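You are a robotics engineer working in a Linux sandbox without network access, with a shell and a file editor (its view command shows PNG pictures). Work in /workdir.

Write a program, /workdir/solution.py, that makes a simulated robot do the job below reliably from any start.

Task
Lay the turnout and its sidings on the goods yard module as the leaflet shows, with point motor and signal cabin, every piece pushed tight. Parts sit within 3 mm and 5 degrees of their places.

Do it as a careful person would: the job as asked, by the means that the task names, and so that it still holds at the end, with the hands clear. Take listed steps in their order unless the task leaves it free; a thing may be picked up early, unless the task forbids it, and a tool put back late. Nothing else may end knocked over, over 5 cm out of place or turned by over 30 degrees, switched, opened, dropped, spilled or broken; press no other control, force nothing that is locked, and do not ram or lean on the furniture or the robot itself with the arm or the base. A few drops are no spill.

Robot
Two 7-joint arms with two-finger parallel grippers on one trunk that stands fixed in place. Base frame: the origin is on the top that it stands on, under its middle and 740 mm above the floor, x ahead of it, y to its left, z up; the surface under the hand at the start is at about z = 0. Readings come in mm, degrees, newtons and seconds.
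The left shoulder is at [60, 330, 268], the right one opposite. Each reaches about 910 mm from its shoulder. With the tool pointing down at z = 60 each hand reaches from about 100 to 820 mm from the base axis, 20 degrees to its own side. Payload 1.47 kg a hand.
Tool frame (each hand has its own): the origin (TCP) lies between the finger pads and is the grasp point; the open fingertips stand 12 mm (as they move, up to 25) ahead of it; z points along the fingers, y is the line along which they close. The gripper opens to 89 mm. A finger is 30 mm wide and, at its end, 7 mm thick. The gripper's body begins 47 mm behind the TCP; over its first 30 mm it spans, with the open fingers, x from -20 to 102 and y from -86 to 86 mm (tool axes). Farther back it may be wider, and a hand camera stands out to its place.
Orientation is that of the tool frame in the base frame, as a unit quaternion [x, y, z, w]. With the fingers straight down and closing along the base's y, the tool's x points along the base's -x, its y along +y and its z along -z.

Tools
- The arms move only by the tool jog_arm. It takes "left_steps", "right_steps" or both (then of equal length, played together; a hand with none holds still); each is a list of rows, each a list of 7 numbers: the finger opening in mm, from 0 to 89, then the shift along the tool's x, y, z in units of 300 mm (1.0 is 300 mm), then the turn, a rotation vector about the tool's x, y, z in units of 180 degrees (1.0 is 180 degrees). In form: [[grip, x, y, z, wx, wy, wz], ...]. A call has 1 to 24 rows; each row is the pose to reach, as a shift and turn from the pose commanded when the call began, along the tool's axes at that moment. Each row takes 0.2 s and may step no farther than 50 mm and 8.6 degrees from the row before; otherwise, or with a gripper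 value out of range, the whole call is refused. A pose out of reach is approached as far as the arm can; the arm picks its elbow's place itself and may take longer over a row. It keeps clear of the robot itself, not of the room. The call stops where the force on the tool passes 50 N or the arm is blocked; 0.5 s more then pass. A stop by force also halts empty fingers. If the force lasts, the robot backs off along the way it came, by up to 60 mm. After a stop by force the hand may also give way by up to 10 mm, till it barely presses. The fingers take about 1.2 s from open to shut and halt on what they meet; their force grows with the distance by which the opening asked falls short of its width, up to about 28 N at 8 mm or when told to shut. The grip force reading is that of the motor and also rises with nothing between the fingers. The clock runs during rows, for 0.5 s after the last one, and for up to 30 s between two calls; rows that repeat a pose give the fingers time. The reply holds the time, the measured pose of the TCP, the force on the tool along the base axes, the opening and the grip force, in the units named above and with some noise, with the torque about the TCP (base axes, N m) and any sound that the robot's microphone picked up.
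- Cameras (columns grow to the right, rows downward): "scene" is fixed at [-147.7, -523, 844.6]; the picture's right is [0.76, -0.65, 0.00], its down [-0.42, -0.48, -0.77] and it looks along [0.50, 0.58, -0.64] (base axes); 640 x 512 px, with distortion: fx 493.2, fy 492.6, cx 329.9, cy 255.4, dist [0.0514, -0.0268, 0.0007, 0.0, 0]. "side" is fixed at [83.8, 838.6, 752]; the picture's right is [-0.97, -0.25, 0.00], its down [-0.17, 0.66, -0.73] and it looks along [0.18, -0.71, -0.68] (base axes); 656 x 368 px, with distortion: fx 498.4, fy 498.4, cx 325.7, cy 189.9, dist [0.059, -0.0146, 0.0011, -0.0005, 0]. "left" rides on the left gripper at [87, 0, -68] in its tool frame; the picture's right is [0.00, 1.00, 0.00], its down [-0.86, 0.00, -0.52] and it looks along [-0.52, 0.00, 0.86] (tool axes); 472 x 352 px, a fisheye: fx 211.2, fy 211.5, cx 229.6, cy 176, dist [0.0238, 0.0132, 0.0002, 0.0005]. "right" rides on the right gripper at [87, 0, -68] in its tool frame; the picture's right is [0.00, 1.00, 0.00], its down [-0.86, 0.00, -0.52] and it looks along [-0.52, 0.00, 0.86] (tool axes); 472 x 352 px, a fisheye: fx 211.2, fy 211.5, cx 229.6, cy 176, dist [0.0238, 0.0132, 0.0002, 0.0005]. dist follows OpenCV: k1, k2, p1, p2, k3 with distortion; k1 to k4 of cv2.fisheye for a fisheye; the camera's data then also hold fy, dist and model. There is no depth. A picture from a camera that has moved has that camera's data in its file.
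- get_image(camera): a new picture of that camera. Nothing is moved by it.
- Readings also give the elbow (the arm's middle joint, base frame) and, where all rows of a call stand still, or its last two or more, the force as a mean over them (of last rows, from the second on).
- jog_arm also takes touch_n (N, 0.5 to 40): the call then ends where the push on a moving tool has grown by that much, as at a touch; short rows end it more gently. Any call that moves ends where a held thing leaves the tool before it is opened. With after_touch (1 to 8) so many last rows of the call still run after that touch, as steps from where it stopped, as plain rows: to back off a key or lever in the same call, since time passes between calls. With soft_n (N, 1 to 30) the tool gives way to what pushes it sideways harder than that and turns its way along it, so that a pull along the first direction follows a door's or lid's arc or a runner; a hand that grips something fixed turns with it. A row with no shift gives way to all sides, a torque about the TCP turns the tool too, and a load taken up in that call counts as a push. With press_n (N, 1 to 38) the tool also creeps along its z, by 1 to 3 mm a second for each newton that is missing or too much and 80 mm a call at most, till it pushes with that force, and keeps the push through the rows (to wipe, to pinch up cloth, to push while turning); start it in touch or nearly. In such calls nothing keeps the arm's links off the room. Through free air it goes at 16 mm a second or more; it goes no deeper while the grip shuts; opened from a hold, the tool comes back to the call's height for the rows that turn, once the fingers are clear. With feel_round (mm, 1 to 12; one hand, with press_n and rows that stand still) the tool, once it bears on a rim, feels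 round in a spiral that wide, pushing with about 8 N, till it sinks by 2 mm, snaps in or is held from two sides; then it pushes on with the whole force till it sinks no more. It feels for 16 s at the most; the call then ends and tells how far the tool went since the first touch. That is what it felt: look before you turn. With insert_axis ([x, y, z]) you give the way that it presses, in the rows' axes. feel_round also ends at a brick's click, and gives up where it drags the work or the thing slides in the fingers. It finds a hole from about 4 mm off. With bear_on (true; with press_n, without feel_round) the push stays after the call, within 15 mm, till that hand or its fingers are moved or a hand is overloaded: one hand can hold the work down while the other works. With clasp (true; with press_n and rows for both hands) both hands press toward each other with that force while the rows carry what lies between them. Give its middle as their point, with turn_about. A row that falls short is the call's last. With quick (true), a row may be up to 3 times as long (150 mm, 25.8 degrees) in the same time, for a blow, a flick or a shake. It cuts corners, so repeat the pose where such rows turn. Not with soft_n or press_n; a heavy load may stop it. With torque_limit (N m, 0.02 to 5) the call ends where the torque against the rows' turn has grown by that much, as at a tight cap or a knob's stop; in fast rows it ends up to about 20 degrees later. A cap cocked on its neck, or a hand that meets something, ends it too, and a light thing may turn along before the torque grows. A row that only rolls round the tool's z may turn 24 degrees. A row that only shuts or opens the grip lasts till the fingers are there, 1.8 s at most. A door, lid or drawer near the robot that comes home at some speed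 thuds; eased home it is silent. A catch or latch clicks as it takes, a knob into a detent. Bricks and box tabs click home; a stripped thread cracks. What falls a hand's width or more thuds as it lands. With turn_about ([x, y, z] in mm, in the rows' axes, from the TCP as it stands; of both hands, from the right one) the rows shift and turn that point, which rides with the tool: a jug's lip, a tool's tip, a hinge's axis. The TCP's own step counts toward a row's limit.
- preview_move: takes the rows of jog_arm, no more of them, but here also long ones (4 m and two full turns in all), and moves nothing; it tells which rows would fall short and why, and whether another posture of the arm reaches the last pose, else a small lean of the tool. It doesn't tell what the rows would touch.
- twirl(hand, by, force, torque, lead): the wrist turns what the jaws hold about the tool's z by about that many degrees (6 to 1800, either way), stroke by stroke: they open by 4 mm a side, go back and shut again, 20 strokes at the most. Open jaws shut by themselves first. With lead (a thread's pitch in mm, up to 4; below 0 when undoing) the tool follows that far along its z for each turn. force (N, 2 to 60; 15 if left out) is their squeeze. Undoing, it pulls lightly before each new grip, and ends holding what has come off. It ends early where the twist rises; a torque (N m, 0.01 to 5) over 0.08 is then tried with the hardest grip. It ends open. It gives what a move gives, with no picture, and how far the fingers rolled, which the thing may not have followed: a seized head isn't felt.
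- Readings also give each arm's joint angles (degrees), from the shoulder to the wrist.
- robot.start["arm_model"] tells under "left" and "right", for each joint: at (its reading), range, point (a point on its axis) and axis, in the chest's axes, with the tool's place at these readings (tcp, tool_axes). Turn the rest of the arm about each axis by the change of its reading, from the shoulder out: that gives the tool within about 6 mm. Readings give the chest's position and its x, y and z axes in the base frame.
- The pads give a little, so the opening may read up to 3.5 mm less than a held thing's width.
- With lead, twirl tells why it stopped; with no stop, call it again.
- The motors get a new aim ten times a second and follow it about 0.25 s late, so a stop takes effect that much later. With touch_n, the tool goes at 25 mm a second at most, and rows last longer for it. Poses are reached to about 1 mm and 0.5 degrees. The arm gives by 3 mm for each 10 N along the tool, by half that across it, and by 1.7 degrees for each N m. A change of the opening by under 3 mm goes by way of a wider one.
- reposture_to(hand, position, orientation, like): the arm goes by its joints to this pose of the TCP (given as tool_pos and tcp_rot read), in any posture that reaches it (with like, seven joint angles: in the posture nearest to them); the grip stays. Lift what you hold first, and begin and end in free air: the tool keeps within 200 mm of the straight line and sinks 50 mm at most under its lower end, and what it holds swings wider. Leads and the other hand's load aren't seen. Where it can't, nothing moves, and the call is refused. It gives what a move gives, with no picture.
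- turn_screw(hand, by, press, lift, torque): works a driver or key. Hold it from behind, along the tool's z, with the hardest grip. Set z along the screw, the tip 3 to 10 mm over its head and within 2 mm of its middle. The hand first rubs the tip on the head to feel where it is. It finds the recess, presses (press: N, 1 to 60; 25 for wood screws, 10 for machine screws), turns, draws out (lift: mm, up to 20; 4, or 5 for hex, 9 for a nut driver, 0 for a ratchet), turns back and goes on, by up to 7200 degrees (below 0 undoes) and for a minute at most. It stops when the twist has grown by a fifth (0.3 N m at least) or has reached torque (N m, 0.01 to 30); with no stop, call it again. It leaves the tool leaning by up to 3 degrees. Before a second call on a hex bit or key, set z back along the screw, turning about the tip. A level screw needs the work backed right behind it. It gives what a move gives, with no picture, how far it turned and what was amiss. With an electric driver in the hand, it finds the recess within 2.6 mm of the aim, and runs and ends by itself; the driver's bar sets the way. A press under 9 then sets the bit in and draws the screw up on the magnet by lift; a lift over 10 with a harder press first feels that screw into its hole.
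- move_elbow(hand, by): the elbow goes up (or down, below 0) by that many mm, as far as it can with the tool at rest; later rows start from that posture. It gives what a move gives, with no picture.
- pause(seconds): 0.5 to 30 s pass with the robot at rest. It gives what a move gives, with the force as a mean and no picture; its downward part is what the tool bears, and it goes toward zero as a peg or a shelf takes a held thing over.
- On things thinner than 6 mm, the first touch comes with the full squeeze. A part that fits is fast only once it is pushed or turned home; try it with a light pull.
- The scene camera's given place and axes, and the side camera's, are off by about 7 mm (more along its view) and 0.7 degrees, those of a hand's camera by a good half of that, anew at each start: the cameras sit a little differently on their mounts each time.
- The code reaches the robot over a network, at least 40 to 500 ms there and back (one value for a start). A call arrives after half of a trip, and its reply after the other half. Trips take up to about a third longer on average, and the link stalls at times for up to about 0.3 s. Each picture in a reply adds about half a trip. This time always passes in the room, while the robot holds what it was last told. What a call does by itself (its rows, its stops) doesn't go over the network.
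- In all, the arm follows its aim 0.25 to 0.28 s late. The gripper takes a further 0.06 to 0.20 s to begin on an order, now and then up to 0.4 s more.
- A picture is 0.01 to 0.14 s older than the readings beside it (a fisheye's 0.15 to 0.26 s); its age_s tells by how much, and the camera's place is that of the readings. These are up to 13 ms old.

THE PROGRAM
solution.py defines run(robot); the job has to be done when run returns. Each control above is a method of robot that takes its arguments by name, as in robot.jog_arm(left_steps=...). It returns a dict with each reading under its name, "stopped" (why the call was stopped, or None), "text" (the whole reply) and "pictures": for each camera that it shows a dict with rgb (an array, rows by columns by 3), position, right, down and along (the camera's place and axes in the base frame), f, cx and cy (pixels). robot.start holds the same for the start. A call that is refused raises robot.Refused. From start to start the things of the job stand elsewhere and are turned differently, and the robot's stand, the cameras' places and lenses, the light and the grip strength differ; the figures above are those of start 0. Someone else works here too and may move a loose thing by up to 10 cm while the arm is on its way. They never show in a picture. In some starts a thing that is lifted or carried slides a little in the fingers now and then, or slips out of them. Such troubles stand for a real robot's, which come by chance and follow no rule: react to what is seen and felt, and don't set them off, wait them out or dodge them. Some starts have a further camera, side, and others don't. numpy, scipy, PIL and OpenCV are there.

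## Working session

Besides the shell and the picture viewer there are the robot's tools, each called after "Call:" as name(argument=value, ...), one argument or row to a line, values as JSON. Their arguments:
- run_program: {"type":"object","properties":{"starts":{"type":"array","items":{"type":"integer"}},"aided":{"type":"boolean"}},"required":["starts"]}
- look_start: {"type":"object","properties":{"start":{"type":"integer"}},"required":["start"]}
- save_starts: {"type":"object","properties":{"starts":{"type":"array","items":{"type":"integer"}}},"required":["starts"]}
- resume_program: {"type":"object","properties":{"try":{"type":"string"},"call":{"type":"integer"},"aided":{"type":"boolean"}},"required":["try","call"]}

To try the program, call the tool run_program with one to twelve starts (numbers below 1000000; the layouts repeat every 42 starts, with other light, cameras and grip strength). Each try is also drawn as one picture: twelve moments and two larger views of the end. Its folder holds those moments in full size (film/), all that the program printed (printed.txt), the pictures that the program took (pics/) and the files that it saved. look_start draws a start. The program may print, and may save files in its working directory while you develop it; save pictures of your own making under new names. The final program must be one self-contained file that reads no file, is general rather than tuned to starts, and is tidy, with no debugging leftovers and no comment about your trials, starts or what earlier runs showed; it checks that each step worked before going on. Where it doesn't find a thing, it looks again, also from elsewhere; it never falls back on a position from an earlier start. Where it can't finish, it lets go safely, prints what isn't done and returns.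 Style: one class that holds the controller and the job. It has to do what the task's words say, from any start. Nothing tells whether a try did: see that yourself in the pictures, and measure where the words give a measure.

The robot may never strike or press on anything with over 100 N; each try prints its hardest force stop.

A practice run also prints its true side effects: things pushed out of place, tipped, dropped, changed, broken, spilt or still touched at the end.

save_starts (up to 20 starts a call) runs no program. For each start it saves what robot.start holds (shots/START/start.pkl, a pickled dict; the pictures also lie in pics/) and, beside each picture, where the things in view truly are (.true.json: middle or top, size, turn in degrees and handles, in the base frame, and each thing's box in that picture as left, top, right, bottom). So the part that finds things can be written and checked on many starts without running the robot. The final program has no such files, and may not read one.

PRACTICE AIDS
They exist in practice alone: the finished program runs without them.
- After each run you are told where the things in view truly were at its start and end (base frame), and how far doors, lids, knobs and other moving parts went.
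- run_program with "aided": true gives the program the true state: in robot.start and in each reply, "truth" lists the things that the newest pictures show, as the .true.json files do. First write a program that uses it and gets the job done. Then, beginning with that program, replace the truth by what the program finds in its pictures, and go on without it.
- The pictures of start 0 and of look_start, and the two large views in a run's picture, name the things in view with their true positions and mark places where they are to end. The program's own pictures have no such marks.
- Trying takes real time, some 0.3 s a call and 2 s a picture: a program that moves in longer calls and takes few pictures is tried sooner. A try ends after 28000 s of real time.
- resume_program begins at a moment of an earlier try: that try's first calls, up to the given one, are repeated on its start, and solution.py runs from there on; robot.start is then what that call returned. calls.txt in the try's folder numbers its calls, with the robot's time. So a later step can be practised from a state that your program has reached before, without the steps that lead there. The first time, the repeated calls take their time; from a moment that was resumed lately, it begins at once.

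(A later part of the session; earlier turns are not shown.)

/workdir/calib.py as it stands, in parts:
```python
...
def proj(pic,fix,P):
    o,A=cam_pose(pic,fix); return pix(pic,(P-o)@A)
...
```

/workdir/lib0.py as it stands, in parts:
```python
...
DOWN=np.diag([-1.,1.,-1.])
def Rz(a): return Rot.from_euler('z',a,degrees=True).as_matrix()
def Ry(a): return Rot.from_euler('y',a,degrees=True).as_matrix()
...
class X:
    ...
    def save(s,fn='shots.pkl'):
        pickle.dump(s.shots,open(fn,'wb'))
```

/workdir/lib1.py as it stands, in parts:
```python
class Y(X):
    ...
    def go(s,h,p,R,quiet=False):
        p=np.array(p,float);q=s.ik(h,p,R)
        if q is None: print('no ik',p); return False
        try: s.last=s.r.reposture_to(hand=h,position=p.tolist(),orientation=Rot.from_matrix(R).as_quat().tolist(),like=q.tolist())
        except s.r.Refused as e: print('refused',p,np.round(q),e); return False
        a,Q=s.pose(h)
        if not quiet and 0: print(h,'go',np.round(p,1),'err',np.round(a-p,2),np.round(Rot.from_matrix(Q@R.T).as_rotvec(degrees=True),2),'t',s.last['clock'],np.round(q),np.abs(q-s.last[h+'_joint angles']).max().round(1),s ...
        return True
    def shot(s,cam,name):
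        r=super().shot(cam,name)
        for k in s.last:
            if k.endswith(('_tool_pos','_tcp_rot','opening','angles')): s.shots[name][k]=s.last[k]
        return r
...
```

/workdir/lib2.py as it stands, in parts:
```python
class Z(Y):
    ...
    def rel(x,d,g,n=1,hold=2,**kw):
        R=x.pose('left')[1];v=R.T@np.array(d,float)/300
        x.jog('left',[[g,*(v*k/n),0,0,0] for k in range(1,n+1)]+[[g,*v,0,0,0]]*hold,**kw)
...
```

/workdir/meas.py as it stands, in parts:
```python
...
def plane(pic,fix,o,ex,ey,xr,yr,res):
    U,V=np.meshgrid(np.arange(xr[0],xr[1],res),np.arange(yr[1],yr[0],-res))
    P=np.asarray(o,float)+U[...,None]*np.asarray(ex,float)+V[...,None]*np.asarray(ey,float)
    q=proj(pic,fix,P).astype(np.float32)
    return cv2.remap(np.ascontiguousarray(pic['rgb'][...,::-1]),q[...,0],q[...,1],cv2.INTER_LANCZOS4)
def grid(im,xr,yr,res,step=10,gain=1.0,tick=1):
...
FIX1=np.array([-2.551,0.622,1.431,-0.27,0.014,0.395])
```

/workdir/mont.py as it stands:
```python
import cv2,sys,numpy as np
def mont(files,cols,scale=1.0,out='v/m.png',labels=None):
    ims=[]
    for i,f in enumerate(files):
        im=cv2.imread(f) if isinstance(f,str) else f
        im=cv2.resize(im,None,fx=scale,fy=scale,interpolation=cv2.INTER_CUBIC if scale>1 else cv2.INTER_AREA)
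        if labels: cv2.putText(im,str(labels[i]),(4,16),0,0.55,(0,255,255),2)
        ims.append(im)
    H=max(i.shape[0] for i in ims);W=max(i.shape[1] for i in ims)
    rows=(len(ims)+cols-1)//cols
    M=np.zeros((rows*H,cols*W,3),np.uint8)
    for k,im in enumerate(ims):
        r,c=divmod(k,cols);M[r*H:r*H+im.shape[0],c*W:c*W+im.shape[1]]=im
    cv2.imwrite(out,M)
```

Call:
resume_program(
  try="runs/011_start1",
  call=114,
  aided=true,
)

```text
start 1: the program ran to its end; ended at 287 s after 70 calls; force stops 0; side effects: none; picture: runs/013_start1/film.png
truly, at the start (base frame, mm): feeder track section middle [259.0, 499.0, 10.0], turned -16.0 degrees; turnout section middle [335.0, 371.0, 9.0], turned -3.0 degrees; level crossing section middle [239.0, 275.0, 9.0], turned 29.0 degrees; red buffer stop middle [238.0, 174.0, 13.0], turned 4.0 degrees; curved track section middle [330.0, 123.0, 9.0], turned 11.0 degrees; concrete buffer stop middle [312.0, -29.0, 14.0], turned -29.0 degrees; point motor middle [244.0, 407.0, 9.0], turned -67.0 degrees; signal cabin middle [176.0, 435.0, 23.0], turned 32.0 degrees; pier footing middle [365.0, -112.0, 11.0], turned -91.0 degrees; grey cleaning caddy middle [187.0, 715.0, 12.0], turned -90.0 degrees; stone abutment middle [250.0, -114.0, 31.0], turned 94.0 degrees; pier footing middle [365.0, -174.0, 11.0], turned -91.0 degrees; goods yard leaflet middle [659.0, 191.0, 133.0], turned -87.0 degrees; girder span middle [297.0, -165.0, 8.0], turned -92.0 degrees; pier footing middle [365.0, -236.0, 11.0], turned -93.0 degrees
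truly, at the end (base frame, mm): feeder track section middle [456.0, 479.0, 22.0], turned 0.0 degrees; turnout section middle [442.0, 328.0, 21.0], turned 0.0 degrees; level crossing section middle [456.0, 181.0, 21.0], turned 0.0 degrees; red buffer stop middle [456.0, 130.0, 25.0], turned 0.0 degrees; curved track section middle [420.0, 139.0, 21.0], turned 0.0 degrees; concrete buffer stop middle [412.0, 46.0, 26.0], turned 0.0 degrees; point motor middle [483.0, 428.0, 22.0], turned -91.0 degrees; signal cabin middle [408.0, 473.0, 35.0], turned -90.0 degrees; oil bottle middle [437.0, 636.0, 36.0], turned -90.0 degrees; swab tube middle [437.0, 691.0, 43.0], turned -90.0 degrees; rail cleaner bottle middle [437.0, 752.0, 48.0], turned -90.0 degrees; goods yard leaflet middle [659.0, 191.0, 133.0], turned -87.0 degrees; girder span middle [297.0, -421.0, 8.0], turned -92.0 degrees; track deck middle [242.0, -357.0, 8.0], turned -90.0 degrees; girder span middle [297.0, -293.0, 8.0], turned -92.0 degrees; pier cap middle [365.0, -299.0, 9.0], turned -87.0 degrees
over [249.6 409.3 129.7] [-0.2 -0.2 -0.1] F [0.0, -0.1, 0.0] T [0.0, -0.03, 0.01] o 60.0 0.1 []
     [-16.6, -34.3, -6.6, 162.6, -3.4, 66.5, 3.2]
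point closed [249.8 409.3  30.1] [0.1 0.  0. ] F [-0.5, 0.0, -1.1] T [0.01, 0.0, 0.01] o 42.0 21.3 []
     [-15.7, -14.1, -7.9, 168.8, -3.2, 40.3, 2.6]
lifted [250.9 410.2 130.1] [0.1 0.  0. ] F [0.5, 0.0, -0.6] T [0.01, -0.01, 0.02] o 42.0 21.4 []
     [-16.4, -33.9, -6.5, 162.2, -3.6, 66.6, 3.6]
carried [487.4 427.5 112. ] [0.1 0.1 0.1] F [-0.2, -0.3, 0.4] T [0.05, 0.03, -0.01] o 42.0 20.5 []
     [-8.6, 13.7, -2.9, 118.1, -2.7, 62.9, -10.0]
low [488.8 426.4  56.3] [ 0.1  0.1 -0. ] F [0.5, 0.2, -1.5] T [-0.01, -0.02, -0.03] o 42.0 21.0 []
     [-8.6, 19.7, -2.8, 120.1, -2.6, 54.8, -9.6]
pushed [489.3 427.8  46.4] [ 0.2  0.1 -0. ] F [-0.4, 0.2, 0.0] T [0.03, 0.0, 0.0] o 42.0 21.0 ['stopped in row 14 (left hand): the force on the tool changed']
     [-8.7, 21.1, -2.9, 120.1, -2.6, 53.5, -9.7]
open [490.  427.5  46.7] [ 0.2  0.1 -0. ] F [-0.1, 0.0, 0.9] T [0.01, 0.05, -0.03] o 54.1 0.1 []
     [-8.7, 21.2, -2.9, 120.0, -2.6, 53.6, -9.7]
[([483.0, 428.0, 22.0], -91.0)]
over [175.7 435.5 129.5] [ 0.2 -0.1  0.1] F [-0.2, 0.3, 0.4] T [0.0, 0.0, 0.02] o 54.1 0.1 []
     [-67.9, -26.5, 30.6, 157.0, 6.3, 81.0, 165.0]
signal closed [176.  435.2  42.4] [ 0.1  0.  -0. ] F [0.0, -0.7, 0.6] T [-0.03, 0.0, 0.01] o 27.4 18.7 []
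     [-70.8, -8.0, 34.2, 161.5, 1.0, 59.9, 173.0]
lifted [176.4 435.  141.6] [ 0.1  0.  -0.1] F [-0.1, -0.4, 0.8] T [0.0, 0.01, -0.01] o 27.4 19.3 []
     [-68.0, -28.2, 30.4, 155.9, 6.4, 83.6, 164.3]
carried [408.4 471.9 123.4] [-0.   0.3 -0.2] F [-0.1, 0.2, -0.7] T [0.01, -0.01, -0.01] o 27.4 19.2 []
     [-17.9, -8.5, 11.1, 149.4, -49.1, 46.3, 120.2]
low [408.2 471.3  68.5] [ 0.1 -0.5 -0.1] F [-0.5, -0.2, -0.8] T [-0.03, -0.02, -0.03] o 27.4 19.2 []
     [-19.1, 1.1, 10.9, 149.5, -60.4, 41.1, 133.0]
pushed [407.8 472.1  54.2] [ 0.2 -0.4  0. ] F [-0.2, 0.3, 0.0] T [0.09, 0.06, 0.02] o 27.4 19.1 ['heard: snap', 'stopped in row 19 (left hand): the force on the tool changed']
     [-19.0, 3.9, 10.5, 149.0, -63.5, 40.4, 136.4]
open [407.7 472.1  54.2] [ 0.2 -0.4  0. ] F [-0.3, -0.6, -0.2] T [-0.01, 0.0, 0.01] o 40.6 0.1 []
     [-19.0, 3.9, 10.5, 149.0, -63.5, 40.4, 136.4]
[([408.0, 473.0, 35.0], -90.0)]
```

```bash
cd /workdir; cat >> meas.py <<'EOF'
def crop(p,P,h=40,s=5,g=1.7,fix=None):
    u,v=proj(p,FIX1 if fix is None else fix,np.array(P,float)).round().astype(int)
    im=cv2.getRectSubPix(np.ascontiguousarray(p['rgb'][...,::-1]),(2*h,2*h),(float(u),float(v)))
    return np.clip(cv2.resize(im,None,fx=s,fy=s,interpolation=cv2.INTER_LANCZOS4)*g,0,255).astype(np.uint8)
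EOF
python - <<'EOF'
from meas import *
from mont import mont
S=pickle.load(open('runs/013_start1/shots.pkl','rb'));print(list(S))
ims=[];lab=[]
for k,P in [('point_open',(250,409,10)),('point_closed',(250,409,10)),('point_low',(488,427,30)),('point_down',(488,427,25)),('point_up',(488,427,22)),('signal_above',(176,435,25)),('signal_closed',(176,435,25)),('signal_low',(408,471,40)),('end0',(488,427,22)),('end3',(488,427,22)),('end6',(408,471,35)),('end7',(408,471,35))]:
    if k in S: ims.append(crop(S[k],P,50,4));lab.append(k)
mont(ims,4,1.0,'v/m.png',lab)
EOF
```

```text
['point_above', 'point_open', 'point_closed', 'point_lifted', 'point_low', 'point_down', 'point_up', 'signal_above', 'signal_open', 'signal_closed', 'signal_lifted', 'signal_low', 'signal_down', 'signal_up', 'end0', 'end1', 'end2', 'end3', 'end4', 'end5', 'end6', 'end7', 'end8', 'end9']
```

View /workdir/v/m.png

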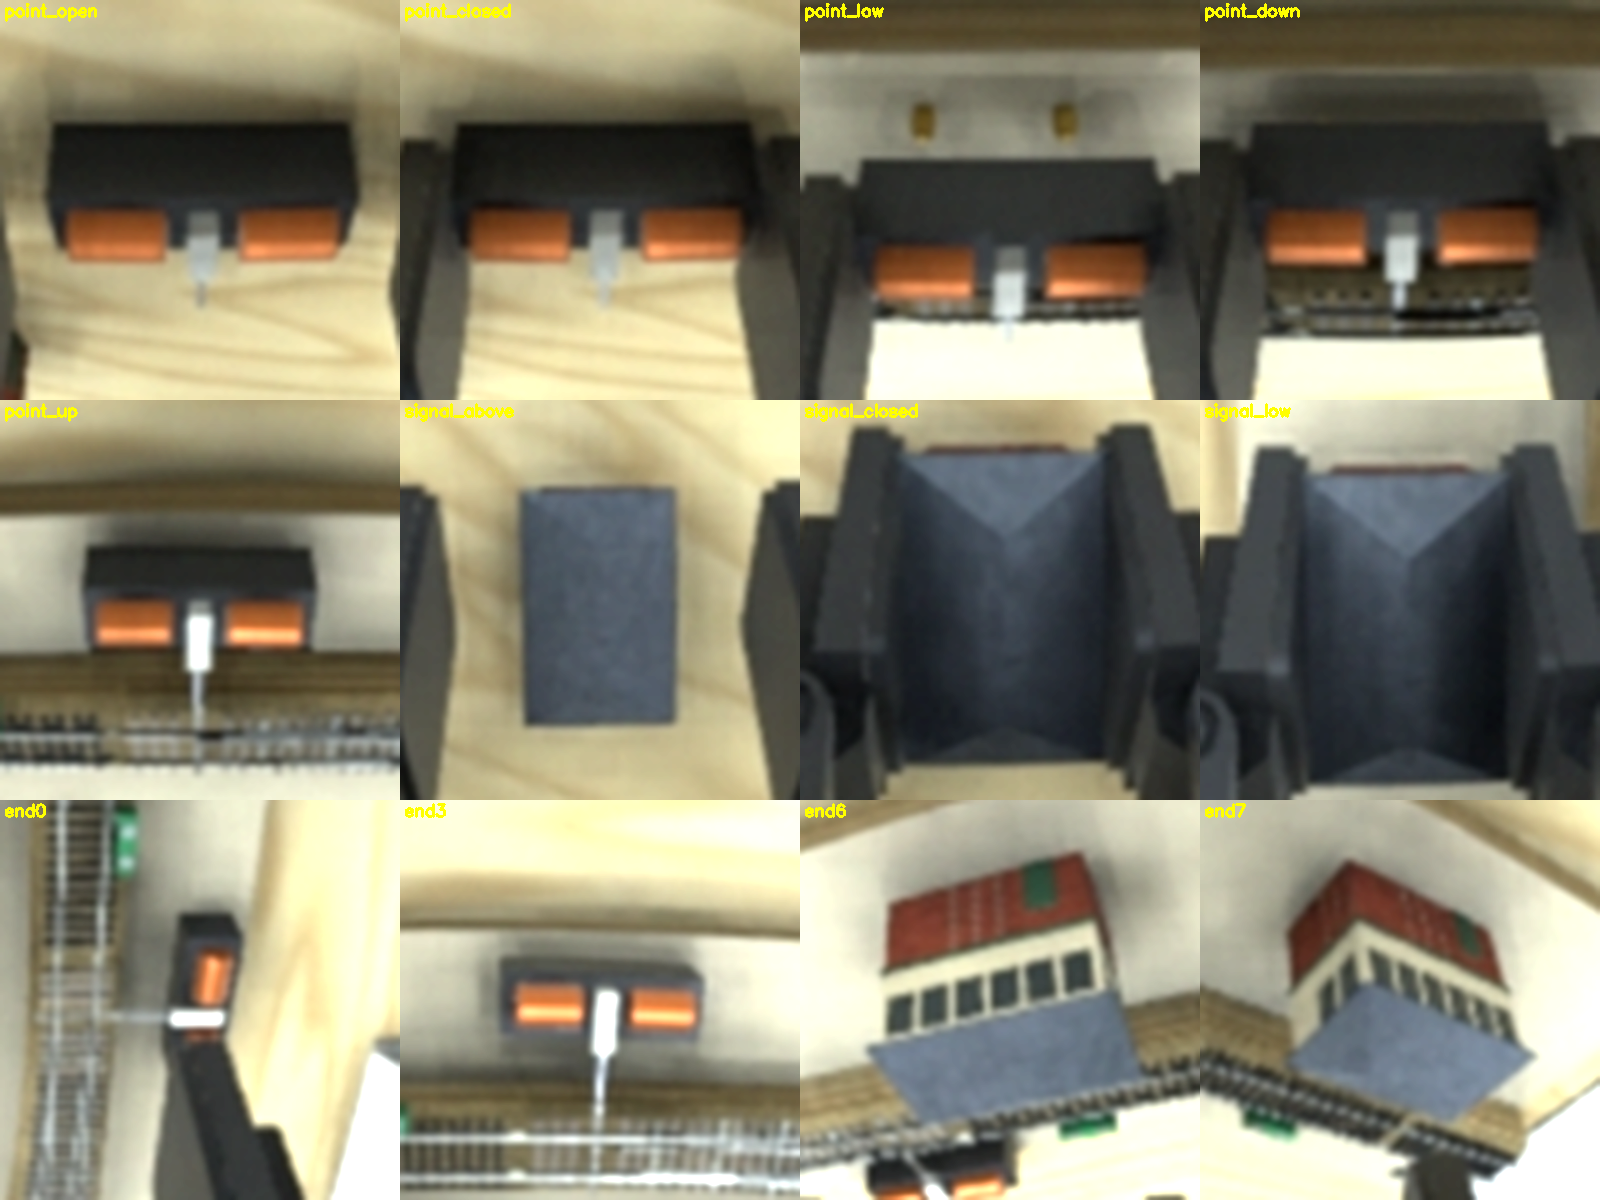

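```bash
cd /workdir; cat > lay.py <<'EOF'
import json,glob,numpy as np,cv2
def things(s):
    T={}
    for f in glob.glob(f'shots/{s}/pics/*.true.json'):
        for t in json.load(open(f))['things']: T[(t['name'],round(t['centre'][0]),round(t['centre'][1]))]=t
    return list(T.values())
PN=('feeder','turnout','level','red buf','curved','concrete','point','signal')
def rect(t):
    s=t['size'];w,l=(s[0],s[2]) if t['tilt']==90 else (s[0],s[1])
    a=np.radians(t['yaw']);R=np.array([[np.cos(a),-np.sin(a)],[np.sin(a),np.cos(a)]])
    return np.array([[-w,-l],[w,-l],[w,l],[-w,l]])/2@R.T+t['centre'][:2]
if __name__=='__main__':
  ims=[]
  for s in range(30):
    im=np.full((560,1000,3),255,np.uint8)
    f=lambda P:np.c_[780-P[:,1],560-P[:,0]].astype(np.int32)
    n=0
    for t in things(s):
        p=t['name'].startswith(PN);n+=p
        cv2.polylines(im,[f(rect(t))],True,(0,0,255) if p else (120,120,120),3)
        if p: cv2.putText(im,t['name'][:2],tuple(f(np.array([t['centre']]))[0].tolist()),0,1.0,(200,0,0),2)
    cv2.circle(im,(450,500),63,(0,0,0),2);cv2.circle(im,(780,560),50,(0,0,0),2)
    cv2.putText(im,f'{s} ({n})',(10,40),0,1.4,(0,0,0),3);cv2.rectangle(im,(0,0),(999,559),(0,0,0),2);ims.append(im)
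  from mont import mont
  mont(ims,5,0.38)
EOF
python lay.py
```

```text
Traceback (most recent call last):
  File "/workdir/lay.py", line 20, in <module>
    cv2.polylines(im,[f(rect(t))],True,(0,0,255) if p else (120,120,120),3)
                        ~~~~^^^
  File "/workdir/lay.py", line 9, in rect
    s=t['size'];w,l=(s[0],s[2]) if t['tilt']==90 else (s[0],s[1])
      ~^^^^^^^^
KeyError: 'size'
```

View /workdir/v/m.png

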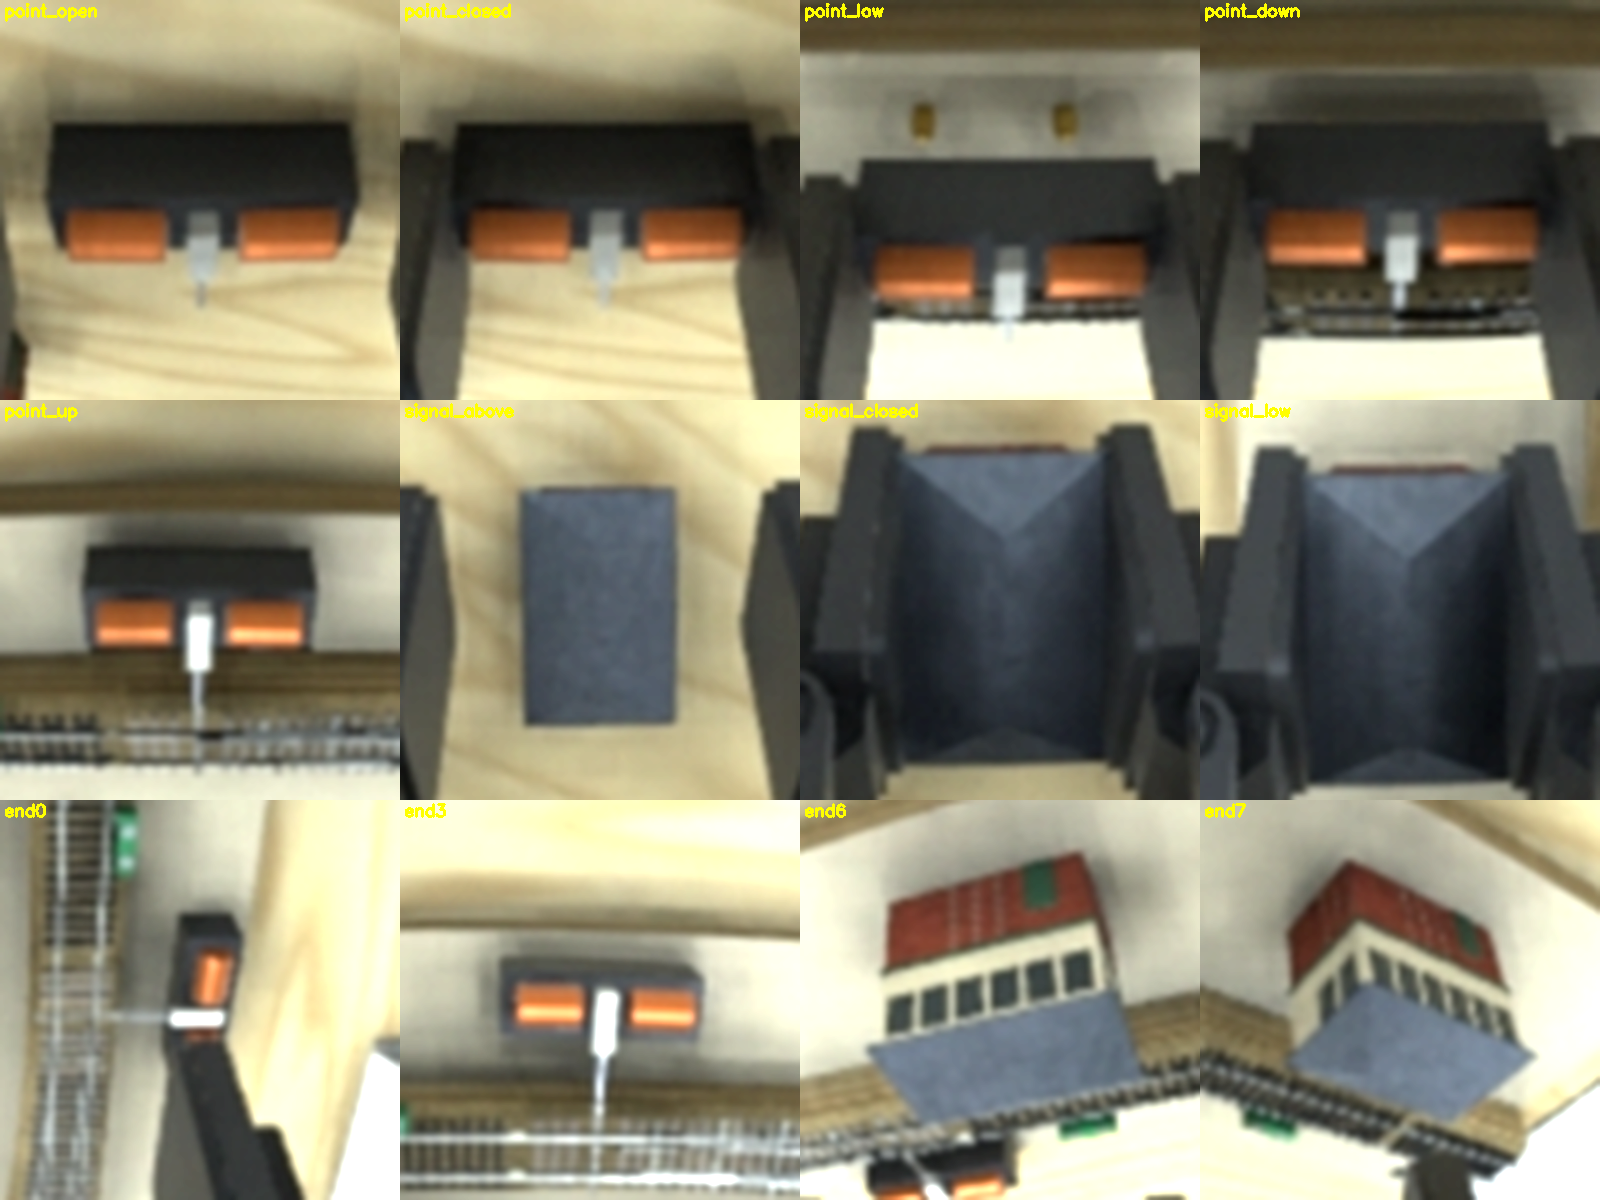

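```bash
cd /workdir; sed -i "s/    return list(T.values())/    return [t for t in T.values() if 'size' in t and 'yaw' in t]/" lay.py; python lay.py
```

```text
(no output)
```

View /workdir/v/m.png

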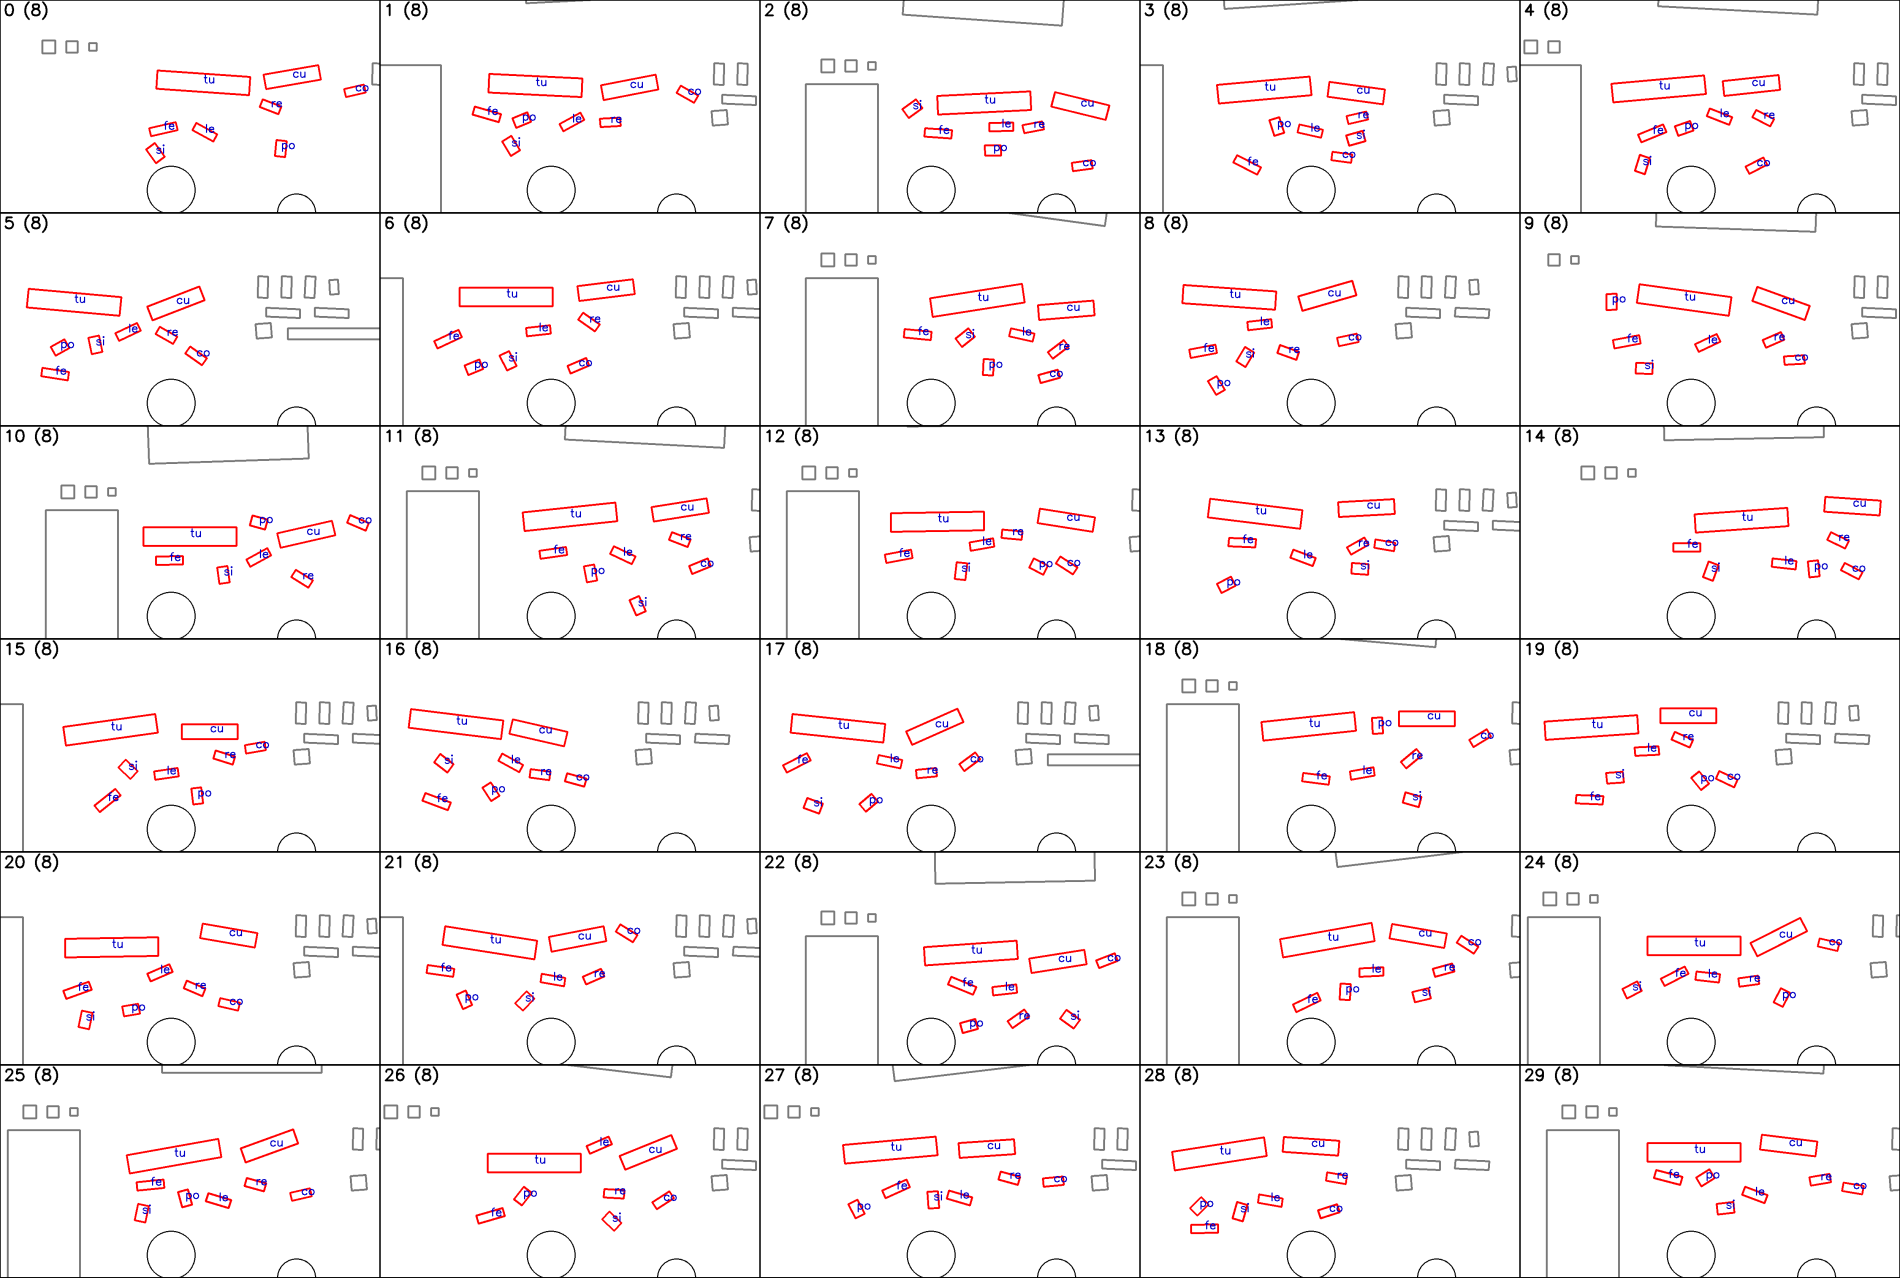

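```bash
cd /workdir; python - <<'EOF'
from lay import *
import pickle,collections
D=collections.defaultdict(list)
for s in range(30):
    st=pickle.load(open(f'shots/{s}/start.pkl','rb'))
    if s<14: print(s,st['left_tool_pos'],st['left_tcp_rot'][:2],np.round(st['left_joint angles']),st['right_tool_pos'],np.round(st['right_joint angles']))
    for f in glob.glob(f'shots/{s}/pics/*.true.json'):
        for t in json.load(open(f))['things']:
            if not t['name'].startswith(PN): D[t['name']].append([*t.get('centre',t.get('top',[0,0,0])),t.get('foot_top_z',[0,0])[1]])
for k,v in D.items():
    v=np.array(v);print(k,len(v),v.min(0),v.max(0))
P=np.array([pickle.load(open(f'shots/{s}/start.pkl','rb'))[h+'_tool_pos'] for s in range(30) for h in('left','right')]).reshape(30,2,3);print(P.min(0),P.max(0))
EOF
```

```text
0 [441.5, 468.9, 337.4] [0.0, 1.0] [-69. -20.  41. 113.  13.  82. 148.] [549.7, -329.9, 337.3] [ 110.  -47.  -75.   93.  -46.   99. -147.]
1 [68.1, 730.3, 348.9] [0.0, 1.0] [-87. -15.  -2. 113.  -0.  82.  92.] [389.2, 42.3, 325.5] [  44.    4.    5.   97.   -0.   80. -131.]
2 [441.0, 478.1, 253.3] [0.0, 1.0] [-27. -13.   5. 126.   1.  66. 158.] [462.2, 22.1, 305.2] [  34.   11.    8.   91.   -2.   78. -138.]
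3 [68.3, 730.5, 335.4] [0.0, 1.0] [-87. -15.  -2. 115.  -0.  80.  92.] [456.5, 76.0, 280.9] [  32.   18.   16.   85.   -5.   77. -131.]
4 [185.9, 710.2, 349.3] [0.0, 1.0] [-69. -15.  -2. 113.  -1.  82. 109.] [387.7, 54.3, 306.5] [  45.    5.    5.   98.   -0.   77. -130.]
5 [68.2, 730.2, 348.9] [0.0, 1.0] [-86. -15.  -2. 113.  -0.  82.  92.] [387.6, 55.6, 301.4] [  45.    5.    5.   99.   -0.   76. -130.]
6 [68.1, 730.3, 337.2] [0.0, 1.0] [-87. -15.  -2. 115.  -0.  80.  92.] [462.3, 21.5, 280.3] [  33.   11.    9.   95.   -2.   74. -138.]
7 [392.4, 446.5, 336.2] [0.0, 1.0] [-45. -26.  20. 123.   9.  82. 152.] [533.4, 1.4, 273.9] [  18.   21.   22.   83.   -8.   77. -140.]
8 [68.3, 730.5, 349.1] [0.0, 1.0] [-87. -15.  -2. 113.  -0.  82.  92.] [506.0, 16.2, 241.7] [  24.   18.   17.   92.   -6.   70. -138.]
9 [347.8, 538.1, 349.1] [0.0, 1.0] [-44. -24.   7. 120.   3.  84. 141.] [461.2, 37.4, 256.4] [  37.   14.    6.   96.   -2.   71. -136.]
10 [312.4, 405.2, 246.4] [0.0, 1.0] [-49. -48.  25. 149.  19.  77. 144.] [511.8, -10.7, 305.1] [  16.   16.   23.   85.   -6.   80. -140.]
11 [293.5, 455.7, 255.5] [0.0, 1.0] [-60. -48.  24. 148.  18.  78. 133.] [462.4, 16.7, 302.4] [  30.   10.   12.   92.   -2.   78. -138.]
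12 [348.5, 537.7, 349.0] [0.0, 1.0] [-52. -24.  13. 120.   5.  84. 139.] [462.8, 5.0, 314.5] [  29.    9.   12.   92.   -2.   79. -139.]
13 [364.8, 442.8, 345.6] [0.0, 1.0] [-36. -30.  11. 125.   6.  85. 154.] [388.2, 51.4, 319.6] [  46.    5.    4.   96.   -0.   79. -130.]
oil bottle 64 [387. 486.  36.  72.] [437. 636.  36.  72.]
viaduct leaflet 16 [ 684. -457.  133.  265.] [ 684. -157.  133.  265.]
swab tube 68 [387. 541.  43.  85.] [437. 691.  43.  85.]
rail cleaner bottle 64 [387. 602.  48.  95.] [437. 752.  48.  95.]
pier footing 276 [ 315. -337.   11.   22.] [365.  88.  11.  22.]
pier cap 52 [ 365. -399.    9.   17.] [365. -99.   9.  17.]
grey cleaning caddy 76 [137. 565.  12.  24.] [187. 915.  12.  24.]
stone abutment 100 [ 250. -264.   31.   62.] [250.  86.  31.  62.]
goods yard leaflet 76 [564.  64. 133. 265.] [668. 355. 133. 265.]
girder span 116 [ 297. -315.    8.   16.] [297.  35.   8.  16.]
red polishing cloth 16 [428. 770.  21.   0.] [478. 821.  21.   0.]
track deck 8 [ 242. -157.    8.   17.] [ 242. -157.    8.   17.]
[[  67.7  403.1  244. ]
 [ 384.3 -329.9  241.7]] [[490.5 730.6 349.3]
 [549.7  81.4 340.8]]
```

```bash
cd /workdir; python - <<'EOF'
from meas import *
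from mont import mont
S=pickle.load(open('runs/012_start1/shots.pkl','rb'))
S11=pickle.load(open('runs/011_start1/shots.pkl','rb'))
S13=pickle.load(open('runs/013_start1/shots.pkl','rb'))
ims=[];lab=[]
def side(p,x,yr,name,zr=(8,46)):
    xr=(-yr[1],-yr[0])
    ims.append(grid(plane(p,FIX1,[x,0,0],[0,-1,0],[0,0,1],xr,zr,0.1),xr,zr,0.1,gain=1.8));lab.append('')
side(S['near40'],400.7,(10,75),'');side(S['near140'],445,(95,160),'')
side(S['far130'],467,(95,160),'');side(S['far480'],467,(450,515),'')
side(S13['end6'],396,(440,505),'',(8,62))
ims.append(np.hstack([crop(S11['red_above'],(238,174,13),40,4),crop(S11['concrete_above'],(312,-29,14),40,4)]))
ims[-1]=np.vstack([ims[-1],np.hstack([crop(S['near140'],(456,122,30),40,4),crop(S['near40'],(412,35,30),40,4)])])
mont(ims[:4],2,1.0,'v/a.png');mont(ims[4:],2,1.0,'v/b.png');a=cv2.imread('v/a.png');b=cv2.imread('v/b.png');cv2.imwrite('v/m.png',np.vstack([a[:,:1300],b[:,:1300]]))
EOF
```

```text
(no output)
```

View /workdir/v/m.png

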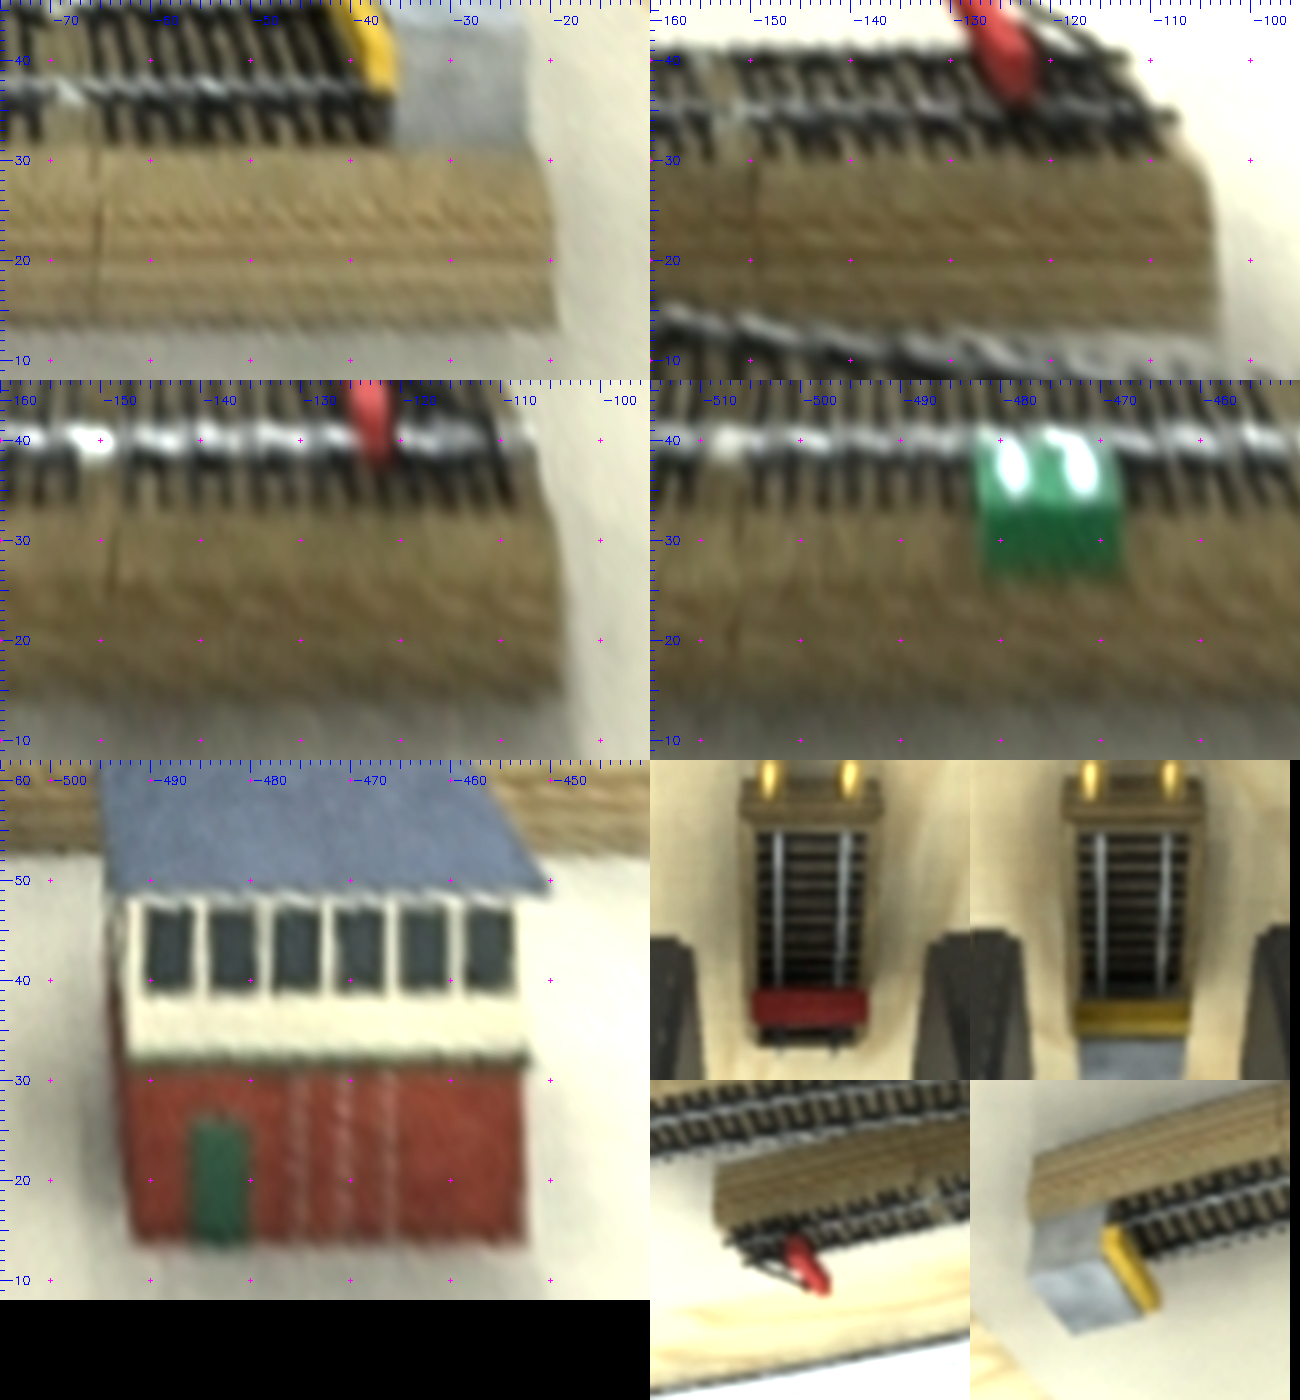

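```bash
cd /workdir; cat > exp10.py <<'EOF'
def run(robot):
    x=Z(robot)
    x.go('right',[250,-520,340],Rz(-90)@DOWN,1)
    x.rel([0,0,0],89,hold=0)
    def cam(name,c,yaw,lean):
        R=Rz(yaw)@Ry(lean)@DOWN
        if x.go('left',np.array(c,float)-R@[87,0,-68.],R,1):
            x.shot('left',name)
    for i,y in enumerate((660,510,360,210,60,-90)): cam(f's{i}',(290,y,300),-90,10)
    T={t['name'].split()[0]:t for t in x.shots['s0']['truth']+x.shots['s1']['truth']+x.shots['s2']['truth']+x.shots['s3']['truth']+x.shots['s4']['truth']+x.shots['s5']['truth']}
    bx,by=T['oil']['centre'][:2];by-=84
    cam('r0',(bx,by-560,230),-90,10);cam('r1',(bx,by-540,230),170,10)
    cam('r2',(bx,by-300,230),170,10)
    for i,(yaw,z,dy) in enumerate(((170,230,-60),(100,230,-70),(-140,300,-20),(-90,220,-40),(-40,230,-90))): cam(f'l{i}',(bx,by+dy,z),yaw,10)
    for n in ('feeder','level','red','concrete','point','signal','turnout','curved'):
        c=np.array(T[n]['centre']);az=np.degrees(np.arctan2(c[1]-330,c[0]-60));r=np.hypot(c[1]-330,c[0]-60)
        if r<260: yaw,lean=az+180,-15
        else: yaw,lean=-90,0
        R=Rz(yaw)@Ry(lean)@DOWN
        cam(n,c-R@[-0.3,0,0.954]*190,yaw,lean)
    x.save()
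EOF
cat lib0.py lib1.py lib2.py exp10.py > solution.py
```

```text
(no output)
```

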